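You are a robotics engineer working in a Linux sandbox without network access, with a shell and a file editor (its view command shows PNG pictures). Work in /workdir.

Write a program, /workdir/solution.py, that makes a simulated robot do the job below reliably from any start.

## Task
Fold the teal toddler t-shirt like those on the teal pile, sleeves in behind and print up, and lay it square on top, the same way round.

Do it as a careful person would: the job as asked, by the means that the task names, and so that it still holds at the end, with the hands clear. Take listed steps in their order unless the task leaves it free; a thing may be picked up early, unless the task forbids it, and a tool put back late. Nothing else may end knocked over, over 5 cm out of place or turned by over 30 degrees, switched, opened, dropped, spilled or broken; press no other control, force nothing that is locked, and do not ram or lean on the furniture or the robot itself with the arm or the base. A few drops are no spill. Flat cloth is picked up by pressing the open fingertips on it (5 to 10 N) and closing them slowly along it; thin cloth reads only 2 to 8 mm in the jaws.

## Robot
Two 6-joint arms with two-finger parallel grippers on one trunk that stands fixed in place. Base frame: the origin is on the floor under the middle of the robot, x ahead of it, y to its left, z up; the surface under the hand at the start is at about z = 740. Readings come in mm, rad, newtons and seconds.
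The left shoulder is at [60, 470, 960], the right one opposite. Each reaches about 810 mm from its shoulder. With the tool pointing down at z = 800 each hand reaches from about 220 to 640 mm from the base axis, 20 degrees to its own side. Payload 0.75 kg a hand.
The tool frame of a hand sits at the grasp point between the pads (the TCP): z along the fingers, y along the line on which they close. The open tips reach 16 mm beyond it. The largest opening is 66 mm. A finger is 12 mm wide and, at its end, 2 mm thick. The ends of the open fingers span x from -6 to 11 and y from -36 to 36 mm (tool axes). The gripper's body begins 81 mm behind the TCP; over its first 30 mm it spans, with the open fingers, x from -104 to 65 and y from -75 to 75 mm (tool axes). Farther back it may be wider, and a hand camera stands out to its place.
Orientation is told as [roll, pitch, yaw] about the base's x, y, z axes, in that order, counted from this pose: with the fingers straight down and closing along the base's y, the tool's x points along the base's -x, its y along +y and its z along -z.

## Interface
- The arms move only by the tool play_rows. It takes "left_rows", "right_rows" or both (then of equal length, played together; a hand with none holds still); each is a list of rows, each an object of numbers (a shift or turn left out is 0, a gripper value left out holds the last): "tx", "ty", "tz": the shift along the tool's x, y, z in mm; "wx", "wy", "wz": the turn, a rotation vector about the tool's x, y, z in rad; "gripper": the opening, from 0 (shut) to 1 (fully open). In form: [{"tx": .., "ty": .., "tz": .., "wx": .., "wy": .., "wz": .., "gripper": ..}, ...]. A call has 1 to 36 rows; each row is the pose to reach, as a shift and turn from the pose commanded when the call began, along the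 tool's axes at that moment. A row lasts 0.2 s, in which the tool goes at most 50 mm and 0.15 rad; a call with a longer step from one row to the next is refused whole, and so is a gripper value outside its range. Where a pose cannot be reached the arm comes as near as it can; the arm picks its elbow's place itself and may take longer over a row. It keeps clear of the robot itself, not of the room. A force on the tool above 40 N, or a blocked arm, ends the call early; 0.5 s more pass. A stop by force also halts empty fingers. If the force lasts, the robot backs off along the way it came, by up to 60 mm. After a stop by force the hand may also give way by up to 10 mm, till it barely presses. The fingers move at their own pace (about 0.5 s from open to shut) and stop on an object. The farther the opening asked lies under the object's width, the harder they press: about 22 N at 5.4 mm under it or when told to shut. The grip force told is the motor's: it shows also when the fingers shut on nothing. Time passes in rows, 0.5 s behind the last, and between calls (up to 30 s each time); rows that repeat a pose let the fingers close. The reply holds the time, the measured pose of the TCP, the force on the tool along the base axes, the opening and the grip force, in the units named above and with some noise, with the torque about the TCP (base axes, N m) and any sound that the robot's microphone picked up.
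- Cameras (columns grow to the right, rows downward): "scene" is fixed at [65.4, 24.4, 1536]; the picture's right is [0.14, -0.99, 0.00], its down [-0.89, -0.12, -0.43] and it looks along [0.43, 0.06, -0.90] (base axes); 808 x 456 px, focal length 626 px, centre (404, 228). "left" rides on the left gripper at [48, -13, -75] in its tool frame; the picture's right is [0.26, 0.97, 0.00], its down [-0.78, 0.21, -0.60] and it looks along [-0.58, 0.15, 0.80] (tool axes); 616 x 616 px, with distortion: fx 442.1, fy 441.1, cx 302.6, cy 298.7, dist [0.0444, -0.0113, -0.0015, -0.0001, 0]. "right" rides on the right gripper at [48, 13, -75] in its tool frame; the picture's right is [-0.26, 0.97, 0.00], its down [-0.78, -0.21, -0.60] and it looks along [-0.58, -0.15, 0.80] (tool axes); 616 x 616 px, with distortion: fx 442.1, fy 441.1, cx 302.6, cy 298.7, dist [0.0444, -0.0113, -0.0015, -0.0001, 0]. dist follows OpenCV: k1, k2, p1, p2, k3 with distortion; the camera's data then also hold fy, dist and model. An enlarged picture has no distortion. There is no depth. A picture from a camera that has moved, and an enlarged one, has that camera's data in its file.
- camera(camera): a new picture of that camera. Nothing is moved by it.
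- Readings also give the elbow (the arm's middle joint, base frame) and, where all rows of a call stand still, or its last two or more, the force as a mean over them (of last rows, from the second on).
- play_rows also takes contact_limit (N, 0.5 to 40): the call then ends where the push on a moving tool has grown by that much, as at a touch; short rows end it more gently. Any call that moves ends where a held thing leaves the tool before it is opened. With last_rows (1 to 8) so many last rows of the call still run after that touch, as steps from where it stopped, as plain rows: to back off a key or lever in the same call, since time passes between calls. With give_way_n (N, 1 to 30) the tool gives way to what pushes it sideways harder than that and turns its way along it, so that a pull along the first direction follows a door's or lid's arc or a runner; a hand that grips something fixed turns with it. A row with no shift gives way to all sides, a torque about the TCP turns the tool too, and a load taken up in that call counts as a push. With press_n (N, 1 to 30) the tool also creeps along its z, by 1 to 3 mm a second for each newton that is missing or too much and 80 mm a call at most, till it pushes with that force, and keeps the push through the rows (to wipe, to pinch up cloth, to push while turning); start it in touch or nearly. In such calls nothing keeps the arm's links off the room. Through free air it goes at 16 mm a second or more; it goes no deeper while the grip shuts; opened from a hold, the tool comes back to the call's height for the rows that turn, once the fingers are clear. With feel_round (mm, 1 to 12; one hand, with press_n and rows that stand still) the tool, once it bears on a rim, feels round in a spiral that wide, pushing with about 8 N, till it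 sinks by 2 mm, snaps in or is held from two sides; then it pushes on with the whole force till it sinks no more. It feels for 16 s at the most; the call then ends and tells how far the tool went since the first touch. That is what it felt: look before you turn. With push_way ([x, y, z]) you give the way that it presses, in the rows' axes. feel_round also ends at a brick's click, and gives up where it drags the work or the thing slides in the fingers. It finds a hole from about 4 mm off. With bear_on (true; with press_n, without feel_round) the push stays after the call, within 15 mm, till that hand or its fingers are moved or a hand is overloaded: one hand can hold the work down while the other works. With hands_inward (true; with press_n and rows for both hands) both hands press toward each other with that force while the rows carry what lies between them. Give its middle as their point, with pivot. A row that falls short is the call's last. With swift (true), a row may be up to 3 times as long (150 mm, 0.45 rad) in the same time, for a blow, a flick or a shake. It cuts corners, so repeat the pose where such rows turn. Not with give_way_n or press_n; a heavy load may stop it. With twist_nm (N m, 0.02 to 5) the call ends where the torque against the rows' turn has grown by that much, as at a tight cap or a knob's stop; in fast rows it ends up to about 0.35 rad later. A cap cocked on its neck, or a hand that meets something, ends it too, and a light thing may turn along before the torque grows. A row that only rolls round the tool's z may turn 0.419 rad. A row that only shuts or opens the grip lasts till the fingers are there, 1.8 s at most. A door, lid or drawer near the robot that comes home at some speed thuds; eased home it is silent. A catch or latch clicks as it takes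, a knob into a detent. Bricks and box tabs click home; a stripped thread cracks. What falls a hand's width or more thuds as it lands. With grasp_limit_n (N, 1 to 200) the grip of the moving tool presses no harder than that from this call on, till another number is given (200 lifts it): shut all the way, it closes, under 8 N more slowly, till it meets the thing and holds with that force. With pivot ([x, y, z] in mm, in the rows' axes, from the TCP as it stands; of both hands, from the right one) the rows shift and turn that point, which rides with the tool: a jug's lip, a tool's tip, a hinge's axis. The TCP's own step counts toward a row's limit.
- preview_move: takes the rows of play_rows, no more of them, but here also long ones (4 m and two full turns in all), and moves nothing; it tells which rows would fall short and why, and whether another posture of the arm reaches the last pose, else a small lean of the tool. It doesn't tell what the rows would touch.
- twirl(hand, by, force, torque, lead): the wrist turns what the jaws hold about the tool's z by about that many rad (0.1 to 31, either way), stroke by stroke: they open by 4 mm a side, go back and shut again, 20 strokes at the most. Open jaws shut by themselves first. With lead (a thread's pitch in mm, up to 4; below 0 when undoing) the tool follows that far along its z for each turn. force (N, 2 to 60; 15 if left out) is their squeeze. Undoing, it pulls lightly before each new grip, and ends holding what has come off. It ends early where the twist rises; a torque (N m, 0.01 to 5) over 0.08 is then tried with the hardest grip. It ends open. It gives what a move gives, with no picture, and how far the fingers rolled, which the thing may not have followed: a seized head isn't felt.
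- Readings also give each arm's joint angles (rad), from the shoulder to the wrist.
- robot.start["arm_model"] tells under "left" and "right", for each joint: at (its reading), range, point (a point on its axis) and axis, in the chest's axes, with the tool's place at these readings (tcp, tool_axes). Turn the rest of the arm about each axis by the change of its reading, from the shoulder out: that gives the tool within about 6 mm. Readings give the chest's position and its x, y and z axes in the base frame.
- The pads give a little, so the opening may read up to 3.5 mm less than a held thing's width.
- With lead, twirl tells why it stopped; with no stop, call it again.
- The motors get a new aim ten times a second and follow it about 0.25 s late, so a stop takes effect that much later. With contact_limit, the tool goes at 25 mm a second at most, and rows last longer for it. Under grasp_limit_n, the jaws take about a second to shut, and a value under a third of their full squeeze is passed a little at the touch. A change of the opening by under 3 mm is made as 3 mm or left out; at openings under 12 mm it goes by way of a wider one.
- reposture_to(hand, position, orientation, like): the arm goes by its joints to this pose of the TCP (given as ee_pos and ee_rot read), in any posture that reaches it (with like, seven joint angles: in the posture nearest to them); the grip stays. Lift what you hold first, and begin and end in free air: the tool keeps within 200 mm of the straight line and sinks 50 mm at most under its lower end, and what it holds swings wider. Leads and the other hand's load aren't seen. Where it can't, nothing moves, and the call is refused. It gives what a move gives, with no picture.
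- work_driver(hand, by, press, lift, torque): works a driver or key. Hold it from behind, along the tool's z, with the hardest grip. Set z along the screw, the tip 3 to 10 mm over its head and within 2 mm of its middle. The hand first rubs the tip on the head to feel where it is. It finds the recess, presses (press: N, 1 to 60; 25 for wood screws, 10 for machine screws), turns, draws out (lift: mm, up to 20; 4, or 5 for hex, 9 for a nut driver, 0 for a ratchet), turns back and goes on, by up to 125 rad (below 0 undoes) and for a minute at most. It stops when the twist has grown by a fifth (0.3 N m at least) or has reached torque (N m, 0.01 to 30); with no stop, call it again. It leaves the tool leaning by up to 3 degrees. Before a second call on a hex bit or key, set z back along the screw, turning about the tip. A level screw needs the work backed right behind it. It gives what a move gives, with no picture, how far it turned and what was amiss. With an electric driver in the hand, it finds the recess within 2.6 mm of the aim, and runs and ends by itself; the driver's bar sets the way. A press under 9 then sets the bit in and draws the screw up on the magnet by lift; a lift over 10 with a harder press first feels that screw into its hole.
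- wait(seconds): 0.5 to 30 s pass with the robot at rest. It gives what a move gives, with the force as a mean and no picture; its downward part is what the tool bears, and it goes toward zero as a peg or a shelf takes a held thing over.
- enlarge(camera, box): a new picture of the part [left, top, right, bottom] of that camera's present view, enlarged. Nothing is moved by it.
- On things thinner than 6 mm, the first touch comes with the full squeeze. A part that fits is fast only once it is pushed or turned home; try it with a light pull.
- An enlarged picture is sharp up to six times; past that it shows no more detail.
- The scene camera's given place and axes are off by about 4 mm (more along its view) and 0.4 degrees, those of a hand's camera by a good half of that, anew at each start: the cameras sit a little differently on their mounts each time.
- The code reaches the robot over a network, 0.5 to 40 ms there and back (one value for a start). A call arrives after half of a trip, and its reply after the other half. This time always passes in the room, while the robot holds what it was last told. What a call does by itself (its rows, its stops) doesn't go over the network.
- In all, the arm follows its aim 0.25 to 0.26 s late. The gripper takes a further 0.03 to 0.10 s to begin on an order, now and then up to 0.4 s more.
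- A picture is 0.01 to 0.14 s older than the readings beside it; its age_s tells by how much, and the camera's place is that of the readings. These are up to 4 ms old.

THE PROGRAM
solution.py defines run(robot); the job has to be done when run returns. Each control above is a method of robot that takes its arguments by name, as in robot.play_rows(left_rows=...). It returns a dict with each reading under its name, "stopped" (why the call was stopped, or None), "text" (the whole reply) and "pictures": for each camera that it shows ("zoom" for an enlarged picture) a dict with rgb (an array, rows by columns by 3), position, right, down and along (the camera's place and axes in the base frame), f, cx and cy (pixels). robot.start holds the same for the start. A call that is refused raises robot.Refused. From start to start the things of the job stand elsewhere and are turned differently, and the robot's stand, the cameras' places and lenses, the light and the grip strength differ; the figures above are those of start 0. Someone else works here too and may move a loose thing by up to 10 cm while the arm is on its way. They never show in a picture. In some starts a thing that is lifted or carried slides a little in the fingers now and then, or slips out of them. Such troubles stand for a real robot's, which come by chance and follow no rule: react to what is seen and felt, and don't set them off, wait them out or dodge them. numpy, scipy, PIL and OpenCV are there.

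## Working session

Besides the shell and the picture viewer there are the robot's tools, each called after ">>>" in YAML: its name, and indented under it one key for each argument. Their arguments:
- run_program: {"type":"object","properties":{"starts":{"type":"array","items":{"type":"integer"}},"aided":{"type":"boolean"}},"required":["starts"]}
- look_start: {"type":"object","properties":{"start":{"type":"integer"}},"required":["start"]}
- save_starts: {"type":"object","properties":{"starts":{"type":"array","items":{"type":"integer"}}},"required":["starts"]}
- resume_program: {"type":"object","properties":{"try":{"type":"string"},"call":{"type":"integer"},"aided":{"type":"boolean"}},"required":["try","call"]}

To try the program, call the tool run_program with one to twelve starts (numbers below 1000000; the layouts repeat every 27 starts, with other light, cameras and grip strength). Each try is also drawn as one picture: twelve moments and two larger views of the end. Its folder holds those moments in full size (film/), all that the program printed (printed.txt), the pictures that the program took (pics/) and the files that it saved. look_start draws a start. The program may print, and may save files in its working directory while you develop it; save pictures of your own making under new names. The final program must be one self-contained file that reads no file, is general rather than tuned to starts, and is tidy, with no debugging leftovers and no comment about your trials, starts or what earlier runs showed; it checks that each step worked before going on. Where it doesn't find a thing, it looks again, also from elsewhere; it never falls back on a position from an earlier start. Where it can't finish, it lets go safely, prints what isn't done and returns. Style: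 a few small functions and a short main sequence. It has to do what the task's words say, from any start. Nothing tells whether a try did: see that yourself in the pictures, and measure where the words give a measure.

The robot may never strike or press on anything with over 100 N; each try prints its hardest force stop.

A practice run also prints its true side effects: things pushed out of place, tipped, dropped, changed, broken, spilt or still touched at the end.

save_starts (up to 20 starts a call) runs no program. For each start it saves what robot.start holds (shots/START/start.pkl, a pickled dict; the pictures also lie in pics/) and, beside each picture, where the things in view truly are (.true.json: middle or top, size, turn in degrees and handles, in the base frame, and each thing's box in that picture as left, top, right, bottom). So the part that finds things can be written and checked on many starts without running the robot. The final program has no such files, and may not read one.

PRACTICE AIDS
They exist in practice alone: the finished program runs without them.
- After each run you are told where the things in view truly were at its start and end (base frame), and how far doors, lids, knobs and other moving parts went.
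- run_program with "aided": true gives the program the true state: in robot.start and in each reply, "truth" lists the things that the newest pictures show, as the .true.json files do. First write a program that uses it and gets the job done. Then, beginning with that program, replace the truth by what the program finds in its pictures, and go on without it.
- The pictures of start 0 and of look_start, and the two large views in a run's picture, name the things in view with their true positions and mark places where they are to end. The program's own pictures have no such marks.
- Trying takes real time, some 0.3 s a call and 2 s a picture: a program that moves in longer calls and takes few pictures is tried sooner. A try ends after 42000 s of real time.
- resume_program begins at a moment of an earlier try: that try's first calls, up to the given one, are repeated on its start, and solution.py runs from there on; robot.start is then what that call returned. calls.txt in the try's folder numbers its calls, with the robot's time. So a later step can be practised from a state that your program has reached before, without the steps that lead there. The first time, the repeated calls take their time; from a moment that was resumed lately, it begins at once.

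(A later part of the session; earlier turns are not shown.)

```bash
cd /workdir && sed -n 420,840p src/main.py
```

```text
def check_held(arms, hands, least):
    if min(arms.felt(hand).opening for hand in hands) < least:
        raise Trouble("the cloth is not in the fingers")


def reach_of(hand, point):
    return np.linalg.norm((point - SHOULDER[hand])[:2])


def give_of(hand, point):
    """How far under the table to aim for a light press: the arm is softer the farther it reaches."""
    return np.clip((reach_of(hand, point) - 250) / 20, 6, 13)


def square_marks(outward, flank):
    """Where to look for an edge, and for the next one round the corner that lies so far to its flank."""
    aside = flank / np.linalg.norm(flank)
    return Mark(flank - 24 * outward, aside, 18), Mark(-12 * aside, outward, 25)


def edge_shift(rim, hold):
    """The shift that takes both marks of a hold onto the cloth's edges, or None."""
    flank, front = hold.marks
    shift = flank.outward * (edge_offset(rim, hold.edge + flank.offset, *flank[1:]) or 0)
    offset = edge_offset(rim, hold.edge + shift + front.offset, *front[1:])
    along = np.cross(flank.outward, UP)
    return None if offset is None else shift + along * offset / (along @ front.outward)


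def settled(rim, hold):
    shift = edge_shift(rim, hold)
    return hold if shift is None else hold._replace(edge=hold.edge + shift)


def press_lightly(arms, hands):
    """Let hands that touch the table rise or sink till they press enough to take cloth, yet can slide."""
    for _ in range(3):
        amiss = [hand for hand in hands if not LIGHT_PRESS[0] < arms.pressing(hand) < LIGHT_PRESS[1]]
        rise = {hand: 0.3 * give_of(hand, arms.aim[hand].tip) * np.sign(arms.pressing(hand) - np.mean(LIGHT_PRESS))
                for hand in amiss}
        arms.move({hand: [Way(arms.aim[hand].tip + rise[hand] * UP), Way()] for hand in amiss})


def pinch(arms, found, holds):
    """Press the open fingers down astride an edge and draw the outer one in. Returns how far off each hand was.

    A hand that leans forward creeps back as it presses, so it is set down a little ahead.
    """
    heights = found.shape.heights
    hover = (10 + 2 * heights[1]) * UP
    spot = {hand: hold.edge + hold.outward * (OVERHANG - hold.bite) / 2 for hand, hold in holds.items()}
    arms.move({hand: [Way(spot[hand] + 70 * UP, hold.axes, hold.bite + OVERHANG), Way(spot[hand] + hover, step=25)]
               for hand, hold in holds.items()})
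    check_unmoved(arms, found)
    errors = {}
    for hand, hold in holds.items():
        errors[hand] = edge_shift(Plan(arms.picture(hand), hold.edge, 90, heights, 1).rim(), hold)
        if errors[hand] is None:
            raise Trouble("the cloth's edge is not where it was")
        spot[hand] += errors[hand] + (arms.lag(hand) - CREEP * hold.axes[2, 0] * hold.axes[:, 0]) * (1, 1, 0)
    arms.move({hand: [Way(tip + hover - 4 * UP), Way(tip - give_of(hand, tip) * UP, step=8), Way()]
               for hand, tip in spot.items()})
    press_lightly(arms, holds)
    arms.move({hand: [Way(arms.aim[hand].tip - hold.outward * (hold.bite + OVERHANG) / 2, opening=0, step=4.5), Way()]
               for hand, hold in holds.items()})
    check_held(arms, holds, 1)
    return errors


def facing_out(hand, tip, frame, splay):
    """A hand that leans away from the other one and closes along u, turned by the splay as far as its wrist can."""
    side, arm = SIDE[hand], bearing(tip - SHOULDER[hand])
    roll = min((side * (frame.yaw - arm) + 90 + splay) % 360, 167)
    return downward(arm + side * roll, 16 + abs(splay) / 4)


def take(arms, found, holds, splay):
    """Pinch with both hands, and note where they hold the cloth."""
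    holds = {hand: settled(found.rim, hold) for hand, hold in holds.items()}
    grips = {hand: hold.edge - hold.bite * hold.outward for hand, hold in holds.items()}
    middle = Frame(blend(*grips.values(), 0.5), found.frame.yaw)
    offsets = {hand: middle.local(grip) + (0, TAUT * SIDE[hand]) for hand, grip in grips.items()}
    return Grasp(middle, offsets, pinch(arms, found, holds), splay)


def carry(arms, grasp, stops):
    """Take the point between the hands from stop to stop. A swing from 1 to -1 mirrors the grasp, as a fold does."""
    def way(hand, stop):
        tip = stop.middle.at(*grasp.offsets[hand] * (stop.swing, 1), stop.height) + grasp.errors[hand]
        return Way(tip, facing_out(hand, tip, stop.middle, stop.swing * grasp.splay), step=18)

    arms.move({hand: [way(hand, stop) for stop in stops] for hand in SIDE})
    check_held(arms, SIDE, 0.3)


def release(arms, grasp, frame):
    """Open the fingers and draw them off the end that they held, toward the robot."""
    def path(hand):
        clear = arms.aim[hand].tip + 28 * frame.axis(SIDE[hand] * (180 - max(grasp.splay, 10)))
        return [Way(opening=arms.felt(hand).opening + 18), Way(clear, step=13), Way(clear + 65 * UP)]

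    with suppress(Trouble):
        arms.move({hand: path(hand) for hand in SIDE})
    arms.let_go()


def slide(arms, found, goal, spots):
    """Press the cloth at one spot for each hand (u, v and the hand's yaw) and take it along the table."""
    def way(hand, share, height=None, step=45):
        (u, v, yaw), frame = spots[hand], found.frame.toward(goal, share)
        offset = height * UP if height else SPREAD * frame.axis(yaw) - 0.85 * give_of(hand, frame.at(u, v)) * UP
        return Way(frame.at(u, v) + offset, downward(frame.yaw + yaw, 19), 50, step)

    travel = max(np.linalg.norm(way(hand, 1).tip - way(hand, 0).tip) for hand in spots)
    shares = np.linspace(0, 1, int(travel / 15 + abs(wrap(goal.yaw - found.frame.yaw)) / 15) + 2)[1:]
    arms.move({hand: [way(hand, 0, 90), way(hand, 0, 35, 30)] for hand in spots})
    check_unmoved(arms, found)
    arms.move({hand: [way(hand, 0, 8, 14), way(hand, 0, step=12), Way()] for hand in spots})
    arms.move({hand: [way(hand, share) for share in shares] + [way(hand, 1, 20, 15), way(hand, 1, 90)]
               for hand in spots})
    arms.park()


def bring(arms, shape, expected, goal, grip):
    """Slide the shirt to the goal, pressing it at grip (u, v) or as near to that as each hand reaches."""
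    def spot(hand, side):
        u, v = grip[0], side * grip[1]
        while u > shape.outline[0, 0] + 30 and max(reach_of(hand, frame.at(u, v)) for frame in (found.frame, goal)) > 655:
            u -= 10
        return u, v, side * 70

    for leeway in 12, 22, 26, 30:
        found = see(arms, shape, expected, 200, 40)
        if found.frame.close_to(goal, leeway, leeway / 3.5):
            return found.frame
        slide(arms, found, goal, {hand: spot(hand, side) for hand, side in SIDE.items()})
        expected = goal
    raise Trouble(f"the {shape.name} does not go where it is drawn")


# ---------------------------------------------------------------- moving the pile

def push_pile(arms, hand, start, goal, back):
    """Push the pile along with the open fingers, which lean back from it by the given angle."""
    course = bearing(start.toward(goal, 0.5).local(goal.place))
    side = 90 * round(course / 90)
    depth = 84 if side % 180 else 93
    across = -np.clip(depth * np.tan(np.radians(course - side)), -45, 45)

    def way(share, gap, height, step):
        pile = start.toward(goal, share)
        facing = pile.moved(0, 0, side)
        axes = lean(downward(facing.yaw if side % 180 else pile.yaw), facing.axis(180), back)
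        return Way(facing.at(-depth - 6 - gap, across, height), axes, FULL_OPENING, step)

    shares = np.linspace(0, 1, int(np.linalg.norm(goal.place - start.place) / 40) + 2)
    ahead = Way(axes=downward(0))
    arms.move({hand: [ahead, way(0, 30, 140, 45), way(0, 30, 40, 30), way(0, 30, 10, 15)]})
    if arms.lag(hand)[2] < -18:
        raise Trouble("the fingers have come down on the pile")
    arms.move({hand: [way(0, 0, 10, 10)] + [way(share, 0, 10, 20) for share in shares[1:]]
               + [way(1, 25, 15, 15), way(1, 35, 150, 40), ahead]})


class Pile:
    """The pile, and the place that it came from once it has been moved."""

    def __init__(self):
        self.frame, self.home, self.shape = None, None, PILE

    def spot(self, arms):
        self.frame = spot_pile(arms, self.shape, self.frame)

    def push(self, arms, goal, hand="right"):
        self.home = self.home or self.frame
        arms.park(SIDE.keys() - {hand})
        push_pile(arms, hand, self.frame, goal, 0 if self.shape is PILE else 22)
        self.frame = goal

    def make_room(self, arms, shape, frames):
        """Push the pile aside if it lies where this shape is to go."""
        sides = np.vstack(np.linspace(shape.outline, np.roll(shape.outline, 1, 0), 12))
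        taken = np.array([frame.at(u, v) for frame in frames for u, v in sides])
        for least in 42, 30:
            self.spot(arms)
            room = off_outline(self.frame.local(taken), PILE.outline).min()
            if room > least:
                break
            self.push(arms, self.frame.moved(0, room - 65))
        arms.park()

    def berth(self, point, distance):
        """The frame that the pile can be pushed to sideways so that this point lies at that distance along its u."""
        way = point - self.frame.place
        yaw = np.clip(bearing(way) - np.degrees(np.arccos(distance / np.linalg.norm(way))), -5, 15)
        return Frame(point, yaw).moved(-distance, 0)

    def fetch(self, arms, goal):
        for _ in range(3):
            self.spot(arms)
            self.push(arms, goal)
            arms.park()
            self.frame = see(arms, PILE, goal).frame
            if self.frame.close_to(goal, 30, 15):
                return
        raise Trouble("the pile has not come within reach")

    def put_back(self, arms):
        """The left hand begins, till the right one gets round the pile. Near the robot it is aimed a little wide."""
        self.spot(arms)
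        y = self.frame.place[1]
        if y > -130:
            self.push(arms, self.frame.toward(self.home, (y + 175) / (y - self.home.place[1])), "left")
            arms.park()
        aim = self.home.place + (12 * (self.home.place[0] < 345), 0)
        for pushes in range(4):
            self.spot(arms)
            if self.frame.close_to(self.home, 32, 18):
                return
            aim = aim + np.clip(self.home.place - self.frame.place, -15, 15) * (pushes > 0)
            self.push(arms, Frame(aim, self.home.yaw))
        raise Trouble("it does not go where it is pushed")


# ---------------------------------------------------------------- the steps

Flap = namedtuple("Flap", "edge slant flank landing")

CORNER = Flap((HEM + 25, 150), 0, -25, (HEM + 27, 41))
SLEEVE = Flap((-37, 199), 40, 30, (1, -19))
ARC = [(0, 12), (0.1, 25), (0.28, 37), (0.5, 42), (0.72, 38), (0.9, 26), (1, 15)]

SHOULDER_SPLAY = 42
LIFT = [(0, 12, 1), (-10, 70, 0.7), (-10, 210, 0)]
HEM_AFTER_LIFT, SHORT_OF_HEM = -240, 18
LAY_DOWN = [(0.1, 185), (0.3, 170), (0.6, 130), (0.82, 76), (0.94, 42), (1, 22)]

FOLD_PLACE, FOLD_TO_PILE = np.array([486, -12]), 155
FOLD_BITE, TIPS_TO_PRINT = 32, 94


def attempt(arms, step, *arguments):
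    """Every step begins by looking, so one that goes wrong can be begun again."""
    for tries_left in (2, 1, 0):
        try:
            return step(arms, *arguments)
        except Trouble:
            if not tries_left:
                raise
            arms.let_go()


def centre(arms, pile):
    """Slide the open shirt in front of the robot, then draw it away by its shoulders, which takes out the slack."""
    shirt = see(arms, FLAT, Frame((520, 50), 0), 200, 40).frame
    near, far = Frame((min(shirt.place[0], 520), 0), 0), Frame((550, 0), 0)
    pile.make_room(arms, FLAT, [near, far])
    shirt = bring(arms, FLAT, shirt, near, (-80, 125))
    return bring(arms, FLAT, shirt, far, (15, 125))


def fold(arms, shirt, before, after, hand, flap):
    """Fold a flap in, again if need be, till the shirt has the shape that it should have after it."""
    found, reason = see(arms, before, shirt), "the fold has not stayed"
    for _ in range(4):
        try:
            fold_in(arms, found, hand, flap)
            found = see(arms, after, found.frame, otherwise=before)
        except Trouble as trouble:
            reason = trouble
            arms.let_go()
            found = see(arms, before, found.frame, otherwise=after)
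        if found.shape is after:
            return found.frame
    raise Trouble(reason)


def fold_in(arms, found, hand, flap):
    """Take a flap by its edge, which may slant toward the hem, and lay it over on the shirt's back."""
    side, shirt = SIDE[hand], found.frame
    outward, along = shirt.axis(side * (90 + flap.slant)), shirt.axis(side * flap.slant)
    edge, marks = shirt.at(*np.multiply(flap.edge, (1, side))), square_marks(outward, flap.flank * along)
    hold = settled(found.rim, Hold(edge, outward, marks, lean(downward(bearing(along)), outward, 3), 26))
    error = pinch(arms, found, {hand: hold})[hand]
    start = hold.edge - hold.bite * outward + error
    end = shirt.at(*np.multiply(flap.landing, (1, side))) + np.clip(error, -11, 11)
    arms.move({hand: [Way(blend(start, end, share) + height * UP,
                          downward(shirt.yaw + side * flap.slant * (1 - 2 * share)), 0, 25) for share, height in ARC]})
    check_held(arms, [hand], 0.3)
    clear = end - 35 * shirt.axis(side * (90 - flap.slant)) + 15 * UP
    arms.move({hand: [Way(opening=22), Way(clear, step=15), Way(clear + 60 * UP)]})
    arms.park([hand])


def shoulder_hold(found, hand):
    """A hold on the slant across a shoulder corner, which takes the folded-in sleeve too."""
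    side, strip = SIDE[hand], found.frame
    edge = strip.at(*found.scale * SIDE_IN[-1] * (1, side) - (4, 0))
    outward, aside = strip.axis(side * SHOULDER_SPLAY), strip.axis(side * 90)
    marks = Mark(-11 * strip.axis(), aside, 12), Mark(11 * strip.axis() - 14 * aside, strip.axis(side * 22), 11)
    return Hold(edge, outward, marks, lean(facing_out(hand, edge, strip, SHOULDER_SPLAY), outward, 7), 33)


def middle_of_hem(picture, expected):
    rim = Plan(picture, expected.place, 160, STRIP.heights, 2).rim()
    u = -(edge_offset(rim, expected.at(0, 0), expected.axis(180), 50) or 0)
    left, right = (edge_offset(rim, expected.at(u + 30, side * 84), expected.axis(side * 90), 25) or 0 for side in (1, -1))
    return expected.at(u, (left - right) / 2)


def fold_in_half(arms, strip):
    """Lift the shoulders, see where that has drawn the hem, and lay them on it. The print is then up."""
    found = see(arms, STRIP, strip)
    grasp = take(arms, found, {hand: shoulder_hold(found, hand) for hand in SIDE}, SHOULDER_SPLAY)
    lift = [Stop(grasp.middle.moved(u, 0), height, swing) for u, height, swing in LIFT]
    carry(arms, grasp, lift)
    top = lift[-1].middle
    hem = middle_of_hem(arms.picture("scene"), top.moved(HEM_AFTER_LIFT, 0))
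    end = Frame(hem, bearing(top.place - hem[:2])).moved(SHORT_OF_HEM, 0)
    carry(arms, grasp, [Stop(top.toward(end, share), height, -share) for share, height in LAY_DOWN])
    release(arms, grasp, end)
    return end.moved(60, 0, 180)


def turn_round(arms, bundle, goal):
    """Turn the folded shirt on the table, half of the way at a stroke."""
    for _ in range(5):
        found = see(arms, BUNDLE, bundle, turn=44)
        yaw = found.frame.yaw
        turn = (goal.yaw - yaw + 270) % 360 - 270
        if abs(turn) < 20:
            return found.frame
        share = 0.5 if abs(turn) > 110 else 1
        bundle = Frame(blend(found.frame.place, goal.place, share), yaw + share * turn)
        angle = 90 - share * turn / 2 - yaw
        u, v, _ = 66 * heading(angle)
        slide(arms, found, bundle, {"left": (u, v, angle - 28), "right": (-u, -v, angle - 152)})
    raise Trouble("the shirt has not turned round")


def meet_pile(arms, bundle, pile):
    """Bring the folded shirt and the pile in line, the same way round, with the pile nearer to the robot."""
    reach = FOLD_TO_PILE - BUNDLE.outline[0, 0]
    berth = pile.berth(FOLD_PLACE, FOLD_TO_PILE)
    bundle = attempt(arms, turn_round, bundle, berth.moved(reach - 85, 0))
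    bundle = attempt(arms, bring, BUNDLE, bundle, berth.moved(reach + 5, 0), (-5, 62))
    attempt(arms, pile.fetch, berth)
    if pile.frame.local(bundle.place)[0] < reach - 14:
        return attempt(arms, bring, BUNDLE, bundle, pile.frame.moved(reach + 5, 0), (-5, 62))
    return bundle


def fold_hold(found, hand):
    """A hold on the fold opposite the collar, a little way in from its corner."""
    side, bundle, back = SIDE[hand], found.frame, found.frame.axis(180)
    u, v = BUNDLE.outline[0] * found.scale
    edge = bundle.at(u, side * (v - 20))
    axes = lean(facing_out(hand, edge, bundle, 0), back, 8)
    return Hold(edge, back, square_marks(back, 20 * bundle.axis(side * 90)), axes, FOLD_BITE)


def lay_on_pile(arms, bundle, pile):
    """Draw the shirt by its fold over the pile, and let its print tell how far it has still to go."""
    pile.frame = see(arms, PILE, pile.frame).frame
    found = see(arms, BUNDLE, bundle)
    half_length = np.ptp(BUNDLE.outline[:, 0]) * found.scale[0] / 2
    grasp = take(arms, found, {hand: fold_hold(found, hand) for hand in SIDE}, 0)
    end, short = pile.frame.moved(FOLD_BITE - half_length, 0), 25
    carry(arms, grasp, [Stop(grasp.middle, 15), Stop(grasp.middle.moved(-12, 0), PILE_HEIGHT + 30),
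                        Stop(end.moved(140, 0), PILE_HEIGHT + 42), Stop(end.moved(70, 0), PILE_HEIGHT + 36),
                        Stop(end.moved(short, 0), PILE_HEIGHT + 22)])
    pile.shape = FULL_PILE
    top = print_top(arms.picture("scene"), pile.frame)
    if top is not None:
        end = end.moved(*np.clip((half_length - TIPS_TO_PRINT + short, 0) - top, -20, 20) * (0.8, 0.5))
    carry(arms, grasp, [Stop(end, PILE_HEIGHT + 18)])
    release(arms, grasp, end)


def check_square(arms, pile):
    outside = off_outline(pile.frame.local(see(arms, FULL_PILE, pile.frame).rim.points), FULL_PILE.outline)
    if np.sum((outside > 22) & (outside < 45)) > 5:
        raise Trouble("it sticks out over the pile's edge")


def fold_and_stack(arms, pile):
    arms.park()
    shirt = attempt(arms, centre, pile)
    stages, flaps = [FLAT, *NARROWING, STRIP], [(hand, flap) for hand in SIDE for flap in (CORNER, SLEEVE)]
    for before, after, (hand, flap) in zip(stages, stages[1:], flaps):
        shirt = fold(arms, shirt, before, after, hand, flap)
    shirt = attempt(arms, bring, STRIP, shirt, Frame((495, 0), 0), (-215, 60))
    shirt = attempt(arms, fold_in_half, shirt)
    shirt = meet_pile(arms, shirt, pile)
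    attempt(arms, lay_on_pile, shirt, pile)
    check_square(arms, pile)


def run(robot):
    arms, pile = Arms(robot), Pile()
    try:
        fold_and_stack(arms, pile)
    except Trouble as trouble:
        print("The shirt is not folded neatly on the pile:", trouble)
        arms.let_go()
    try:
        if pile.home:
            attempt(arms, pile.put_back)
    except Trouble as trouble:
        print("The pile is not back in its place:", trouble)
    arms.let_go()
```

```bash
cd /workdir && cat dev/v1.py dev/hook.py dev/build.sh dev/ed.py; ls dev
```

```text
def VARIANT(n):
    k=n%27
    if k%3==1: return dict(LIFT=[(0,12,1),(-10,55,0.8),(-35,115,0.4),(-64,150,0)],HEM_AFTER_LIFT=-275,LAY_DOWN=[(0.25,150),(0.4,138),(0.55,122),(0.8,76),(0.94,42),(1,22)])
    return {}
_turn=turn_round
def turn_round(arms,bundle,goal):
    if bundle.place[0]<355:
        found=see(arms,BUNDLE,bundle); bundle=Frame((400,0),180)
        slide(arms,found,bundle,{"left":(-10,-62,-110),"right":(-10,62,110)})
    return _turn(arms,bundle,goal)


# ======== dev hook
import os as _os, sys as _sys, pickle as _pickle, traceback as _tb
def _log(*a):
    with open('log.txt','a') as f: print(*a,file=f)
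def _where():
    f=_sys._getframe(2); n=[]
    while f:
        c=f.f_code.co_name
        if c not in('attempt','run','_run','move','play','picture','fold_and_stack','fold','views','closely','meet_pile','take','<module>') and f.f_globals is globals() and c[0] not in '<_': n.append(c)
        f=f.f_back
    return '.'.join(n[::-1])
class _Proxy:
    def __init__(s,r): s.r=r; s.start=r.start; s.Refused=r.Refused; s.n=0; s.last=r.start; s.arms=None
    def keep(s,r,cam,name):
        pic=r['pictures'][cam]; cv2.imwrite(name+'.png',pic['rgb'][:,:,::-1])
        _pickle.dump({**{k:v for k,v in {**s.last,**r}.items() if k!='pictures'},'cam':'scene' if cam=='zoom' else cam,'pic':{k:v for k,v in pic.items() if k!='rgb'}},open(name+'.pkl','wb'))
    def camera(s,camera):
        r=s.r.camera(camera=camera); s.n+=1; w=_where(); s.keep(r,camera,'%03d_%s_%s'%(s.n,camera[0],w)); s.truth=r.get('truth',[])
        if camera=='scene': s.scene={k:np.asarray(v) for k,v in r['pictures']['scene'].items()}
        _log(f'#{s.n} pic {camera} {w}',*[f"{t['name'][:6]}:{t['centre']},{t.get('yaw')}" +(f" c={t['own_corners'][:2]} n={t['neck']}" if 'neck' in t else '') for t in s.truth if camera=='scene' or 'spot' in w])
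        return r
    def snap(s,w,cams=('scene',)):
        for cam in cams:
            r=s.r.camera(camera=cam); s.n+=1; s.keep(r,cam,'%03d_%s_snap.%s'%(s.n,cam[0],w))
            if cam=='scene': _log(f'#{s.n} snap',*[f"c={t['own_corners'][:2]} n={t['neck']}" for t in r.get('truth',[]) if 'neck' in t])
    def zoom(s,name,c,half=150,z=770):
        P=np.array([[c[0]+i*half,c[1]+j*half,z] for i in(-1,1) for j in(-1,1)]); uv=np.stack(project(s.scene,P),-1)
        lo=np.maximum(uv.min(0),0); hi=np.minimum(uv.max(0),[808,456])
        r=s.r.enlarge(camera='scene',box=[int(lo[0]),int(lo[1]),int(hi[0]),int(hi[1])]); s.n+=1; s.keep(r,'zoom',name)
    def play_rows(s,**kw):
        r=s.last=s.r.play_rows(**kw); s.n+=1; s.hands=[k[:-5] for k in kw if k.endswith('_rows')]; return r
    def __getattr__(s,k):
        def f(**kw):
            s.n+=1; r=getattr(s.r,k)(**kw); _log(f'#{s.n} {k}',r['stopped'],r['text'][:200] if k!='wait' else ''); return r
        return f
_play=Arms.play
def _logged_play(s,plan,*a,**k):
    try: _play(s,plan,*a,**k)
    finally:
        l=s.reading; w=_where()
        if not w.endswith('park') or l['stopped']:
            _log(f"#{s.robot.n} t={l['clock']:.1f} {w}",*[f"{h[0].upper()} {np.round(p.tip).astype(int)} e={np.round(s.felt(h).tip-p.tip).astype(int)} F={np.round(l[h+'_contact_force']).astype(int)} g={l[h+'_finger_gap']}/{l[h+'_gripper_force']:.0f}" for h,p in plan[-1].items()],l['stopped'] or '',' | '.join(x for x in l['text'].split('\n') if 'short' in x or 'sound' in x.lower())[:200])
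    if w.split('.')[0] in SNAP and w.endswith('pinch') and list(plan[-1].values())[0].opening==0: s.robot.snap(w,('left','right'))
Arms.play=_logged_play
SNAP=('fold_in_half','lay_on_pile'); CAMS=('scene',)
_find=find; _match=Plan.match; _q=[None]
def _logged_match(s,*a):
    r=_match(s,*a); _q[0]=np.round(r,2); return r
Plan.match=_logged_match
def find(picture,shape,expected,*a):
    _q[0]=None; f=_find(picture,shape,expected,*a)
    _log('   find',shape.name,_q[0],'exp',expected.place.round(),round(expected.yaw),'->',f and f'{f.frame.place.round()} {f.frame.yaw:.1f} size {(np.ptp(shape.outline,axis=0)*f.scale).round()}')
    return f
_edge=edge_offset
def edge_offset(*a,**k):
    r=_edge(*a,**k); _log('   edge',r if r is None else round(r,1)); return r
_init=Trouble.__init__
def _trouble(s,*a): _init(s,*a); _log('TROUBLE',_where(),*a)
Trouble.__init__=_trouble
def _after(name,where):
    f=globals()[name]
    def _g(arms,*a):
        r=f(arms,*a); arms.robot.zoom(name,where(r,*a)); return r
    globals()[name]=_g
_fold=fold
def fold(arms,shirt,before,after,*a):
    r=_fold(arms,shirt,before,after,*a)
    if after is STRIP: arms.robot.zoom('strip',r.at(-90,0),210)
    return r
_after('fold_in_half',lambda r,*a:r.place); _after('meet_pile',lambda r,*a:r.place); _after('lay_on_pile',lambda r,b,p:p.frame.place)
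_carry=carry
def carry(arms,grasp,stops):
    w=_sys._getframe(1).f_code.co_name
    if len(stops)>4 and SPLIT: _carry(arms,grasp,stops[:3]); arms.robot.snap(w+'.mid'); stops=stops[3:]
    _carry(arms,grasp,stops)
    if stops[-1].height<60: arms.robot.snap(w+'.end')
SPLIT=True
_top=print_top
def print_top(*a):
    r=_top(*a); _log('   top',r if r is None else r.round()); return r
_motif=Plan.motif
def _logged_motif(s,*a):
    r=_motif(s,*a); _log('   motif',len(r)); return r
Plan.motif=_logged_motif
_run=run
def run(robot):
    n=int(_os.getcwd().split('start')[-1].split('_')[0]); globals()['RUN']=int(_os.path.basename(_os.getcwd()).split('_')[0]); globals().update(VARIANT(n)); _log('variant',VARIANT(n))
    try: _run(_Proxy(robot))
    except Exception: _log(_tb.format_exc()[-900:])
#!/bin/bash
# build.sh [variant file]: with an argument, a dev build
cd /workdir
cp src/main.py dev/clean.py
if [ -n "$1" ]; then cat dev/clean.py dev/hook.py $1 > solution.py; else cp dev/clean.py solution.py; fi
python3 -m py_compile solution.py && wc -l dev/clean.py
class Ed:
    def __init__(s,p='/workdir/src/main.py'): s.p=p; s.s=open(p).read()
    def rep(s,a,b):
        assert a in s.s,a
        s.s=s.s.replace(a,b)
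    def span(s,a,b,new):
        i=s.s.index(a); s.s=s.s[:i]+new+s.s[s.s.index(b,i+1):]
    def save(s): open(s.p,'w').write(s.s)
a1.py
a2.py
a3.py
build.sh
c1.py
c2.py
c3.py
c_arms_028.py
cal1.pkl
cal1.py
cal2.py
clean.py
cover.py
d_steps_028.py
d_steps_M.py
d_steps_N.py
d_steps_open.py
dry.py
dry2.py
dry3.py
e1.py
e10.py
e11.py
e12.py
e13.py
e14.py
e2.py
e3.py
e4.py
e5.py
e6.py
e7.py
e8.py
e9.py
ed.py
fin.py
g.py
grid.py
hook.py
kin.py
lib.py
lib2.py
main_028.py
main_029.py
main_031.py
main_032.py
main_033.py
main_034.py
main_035.py
mont.py
o1.py
o2.py
o3.py
o4.py
old
p1.py
p2.py
raw.py
t1.py
t2.py
t3.py
t4.py
t5.py
t6.py
tpl.py
v1.py
v2.py
vis.py
```

```bash
cd /workdir && ls runs | tail -14 && ls runs/035_start247 | head -100 && cat dev/g.py dev/fin.py dev/p2.py
```

```text
034_start226
034_start227
035_start243
035_start244
035_start245
035_start246
035_start247
035_start248
035_start249
035_start250
035_start251
035_start252
035_start253
035_start254
002_s_centre.see.pkl
002_s_centre.see.png
004_r_centre.make_room.spot.spot_pile.look_down.pkl
004_r_centre.make_room.spot.spot_pile.look_down.png
006_r_centre.make_room.spot.spot_pile.look_down.pkl
006_r_centre.make_room.spot.spot_pile.look_down.png
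008_s_centre.bring.see.pkl
008_s_centre.bring.see.png
010_s_centre.bring.slide.check_unmoved.pkl
010_s_centre.bring.slide.check_unmoved.png
014_s_centre.bring.see.pkl
014_s_centre.bring.see.png
015_s_centre.bring.see.pkl
015_s_centre.bring.see.png
017_s_centre.bring.slide.check_unmoved.pkl
017_s_centre.bring.slide.check_unmoved.png
021_s_centre.bring.see.pkl
021_s_centre.bring.see.png
022_s_see.pkl
022_s_see.png
024_s_fold_in.pinch.check_unmoved.pkl
024_s_fold_in.pinch.check_unmoved.png
025_l_fold_in.pinch.pkl
025_l_fold_in.pinch.png
031_s_see.pkl
031_s_see.png
032_s_see.pkl
032_s_see.png
034_s_fold_in.pinch.check_unmoved.pkl
034_s_fold_in.pinch.check_unmoved.png
035_l_fold_in.pinch.pkl
035_l_fold_in.pinch.png
042_s_see.pkl
042_s_see.png
043_s_see.pkl
043_s_see.png
045_s_fold_in.pinch.check_unmoved.pkl
045_s_fold_in.pinch.check_unmoved.png
046_r_fold_in.pinch.pkl
046_r_fold_in.pinch.png
052_s_see.pkl
052_s_see.png
053_s_see.pkl
053_s_see.png
055_s_fold_in.pinch.check_unmoved.pkl
055_s_fold_in.pinch.check_unmoved.png
056_r_fold_in.pinch.pkl
056_r_fold_in.pinch.png
062_s_see.pkl
062_s_see.png
064_s_bring.see.pkl
064_s_bring.see.png
066_s_bring.slide.check_unmoved.pkl
066_s_bring.slide.check_unmoved.png
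070_s_bring.see.pkl
070_s_bring.see.png
071_s_fold_in_half.see.pkl
071_s_fold_in_half.see.png
073_s_fold_in_half.pinch.check_unmoved.pkl
073_s_fold_in_half.pinch.check_unmoved.png
074_l_fold_in_half.pinch.pkl
074_l_fold_in_half.pinch.png
075_r_fold_in_half.pinch.pkl
075_r_fold_in_half.pinch.png
079_l_snap.fold_in_half.pinch.pkl
079_l_snap.fold_in_half.pinch.png
080_r_snap.fold_in_half.pinch.pkl
080_r_snap.fold_in_half.pinch.png
084_s_fold_in_half.see.pkl
084_s_fold_in_half.see.png
086_s_fold_in_half.pinch.check_unmoved.pkl
086_s_fold_in_half.pinch.check_unmoved.png
087_l_fold_in_half.pinch.pkl
087_l_fold_in_half.pinch.png
088_r_fold_in_half.pinch.pkl
088_r_fold_in_half.pinch.png
093_l_snap.fold_in_half.pinch.pkl
093_l_snap.fold_in_half.pinch.png
094_r_snap.fold_in_half.pinch.pkl
094_r_snap.fold_in_half.pinch.png
096_s_fold_in_half.pkl
096_s_fold_in_half.png
098_s_snap.fold_in_half.mid.pkl
098_s_snap.fold_in_half.mid.png
100_s_snap.fold_in_half.end.pkl
100_s_snap.fold_in_half.end.png
105_s_turn_round.see.pkl
105_s_turn_round.see.png
107_s_turn_round.slide.check_unmoved.pkl
107_s_turn_round.slide.check_unmoved.png
111_s_turn_round.turn_round.see.pkl
111_s_turn_round.turn_round.see.png
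113_s_turn_round.turn_round.slide.check_unmoved.pkl
113_s_turn_round.turn_round.slide.check_unmoved.png
117_s_turn_round.turn_round.see.pkl
117_s_turn_round.turn_round.see.png
119_s_turn_round.turn_round.slide.check_unmoved.pkl
119_s_turn_round.turn_round.slide.check_unmoved.png
123_s_turn_round.turn_round.see.pkl
123_s_turn_round.turn_round.see.png
"""g.py RUN starts|all patterns cols size [half]  (pattern may end in :k for the k-th match, :* for all)"""
import sys; sys.path.insert(0,'/workdir/dev')
from vis import *
import os,glob
def tile(run,n,size,half):
    if n is None: return np.zeros((size,size,3),np.uint8)
    r,p=shot(run,n); p={**p,**{k:np.array(p[k],float) for k in('position','right','down','along')}}
    if r['cam']=='scene':
        t=[t for t in r.get('truth',[]) if 'toddler' in t['name']]
        x,y,z=t[0]['centre'] if t else (400,0,748)
        im=top(p,min(z,792),(x+half,x-half),(y+half,y-half),2*half/size)
    else: im=p['rgb'][::-1,::-1]
    im=cv2.resize(np.ascontiguousarray(im),(size,size),interpolation=cv2.INTER_AREA)
    cv2.putText(im,run.split('start')[-1]+' '+n[:26],(3,12),0,0.4,(255,255,0),1)
    return im
a=sys.argv
if a[2]=='all': runs=sorted([os.path.basename(d) for i in a[1].split(',') for d in glob.glob(f'/workdir/runs/{i}_start*')],key=lambda s:int(s.split('start')[-1]))
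else: runs=[f'{i}_start{s}' for i in a[1].split(',') for s in a[2].split(',') if os.path.exists(f'/workdir/runs/{i}_start{s}')]
cols=int(a[4]); size=int(a[5]); half=int(a[6]) if len(a)>6 else 150; ims=[]
for r in runs:
    for pat in a[3].split(','):
        pat,_,k=pat.partition(':'); m=sorted(os.path.basename(f)[:-4] for f in glob.glob(f'/workdir/runs/{r}/{pat}.pkl'))
        if k=='*': ims+=[tile(r,n,size,half) for n in m]
        else:
            k=int(k or -1); ims.append(tile(r,m[k] if -len(m)<=k<len(m) else None,size,half))
while len(ims)%cols: ims.append(np.zeros_like(ims[0]))
save(np.vstack([np.hstack(ims[i:i+cols]) for i in range(0,len(ims),cols)]))
"""fin.py RUNGLOB: the shirt's true box in the true frame of the pile's top shirt, when held / let go / at the end"""
import sys,glob,os,pickle,numpy as np
def loc(P,tp):
    a=np.radians(tp['yaw']+90); R=np.array([[np.cos(a),np.sin(a)],[-np.sin(a),np.cos(a)]]); return (np.array(P)[...,:2]-np.array(tp['centre'][:2]))@R.T
def box(s,tp):
    c=loc(s['corners'],tp); c=c[np.argsort(-c[:,0])]; far=c[:2][np.argsort(-c[:2,1])]; near=c[2:][np.argsort(-c[2:,1])]
    L=np.linalg.norm(far-near,axis=1).mean(); W=np.linalg.norm(far[0]-far[1]); d=(far-near).mean(0)
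    return f"{L:.0f}x{W:.0f} yaw {np.degrees(np.arctan2(d[1],d[0])):3.0f} far {far[:,0].mean()-99.5:3.0f} near {-near[:,0].mean()-99.5:3.0f} L {(far[0,1]+near[0,1])/2-90:3.0f} R {-(far[1,1]+near[1,1])/2-90:3.0f} top {s['top_z']:.0f} neck {loc(s['neck'],tp).round()}"
for d in sorted(glob.glob(f'/workdir/runs/{sys.argv[1]}'),key=lambda s:int(s.split('start')[-1])):
    fs=sorted(glob.glob(d+'/[0-9]*.pkl')); out=[]; tp=None; first=None
    for f in fs:
        r=pickle.load(open(f,'rb')); T=r.get('truth',[]); ps=[x for x in T if 'folded' in x['name']]; ss=[x for x in T if 'neck' in x]
        if ps: tp=max(ps,key=lambda x:x['centre'][2])
        if ss and ss[0]['centre'][2]>780 and ss[0]['top_z']<840 and ps:
            if any(k in f for k in sys.argv[2:]): out.append(f"  {os.path.basename(f)[:28]:28} pile {tp['centre']} {tp['yaw']+90:.0f} | {box(ss[0],tp)}")
    print(d.split('/')[-1]); print('\n'.join(out))
import sys,glob,os,pickle,numpy as np
for d in sorted(glob.glob(f'/workdir/runs/{sys.argv[1]}'),key=lambda s:int(s.split('start')[-1])):
    print(d[-3:]); last=None
    for f in sorted(glob.glob(d+'/[0-9]*.pkl')):
        if not any(k in f for k in('lay_on','put_back','check_sq','fetch')): continue
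        r=pickle.load(open(f,'rb')); ps=sorted([x for x in r.get('truth',[]) if 'folded' in x['name']],key=lambda x:-x['centre'][2])
        s=' '.join(f"{np.array(p['centre'],int)} {p['yaw']+90:.0f}" for p in ps)
        if s!=last and ps: print('  ',os.path.basename(f)[:34].ljust(34),s,' hands',np.round(r['left_ee_pos']).astype(int),np.round(r['right_ee_pos']).astype(int))
        last=s
```

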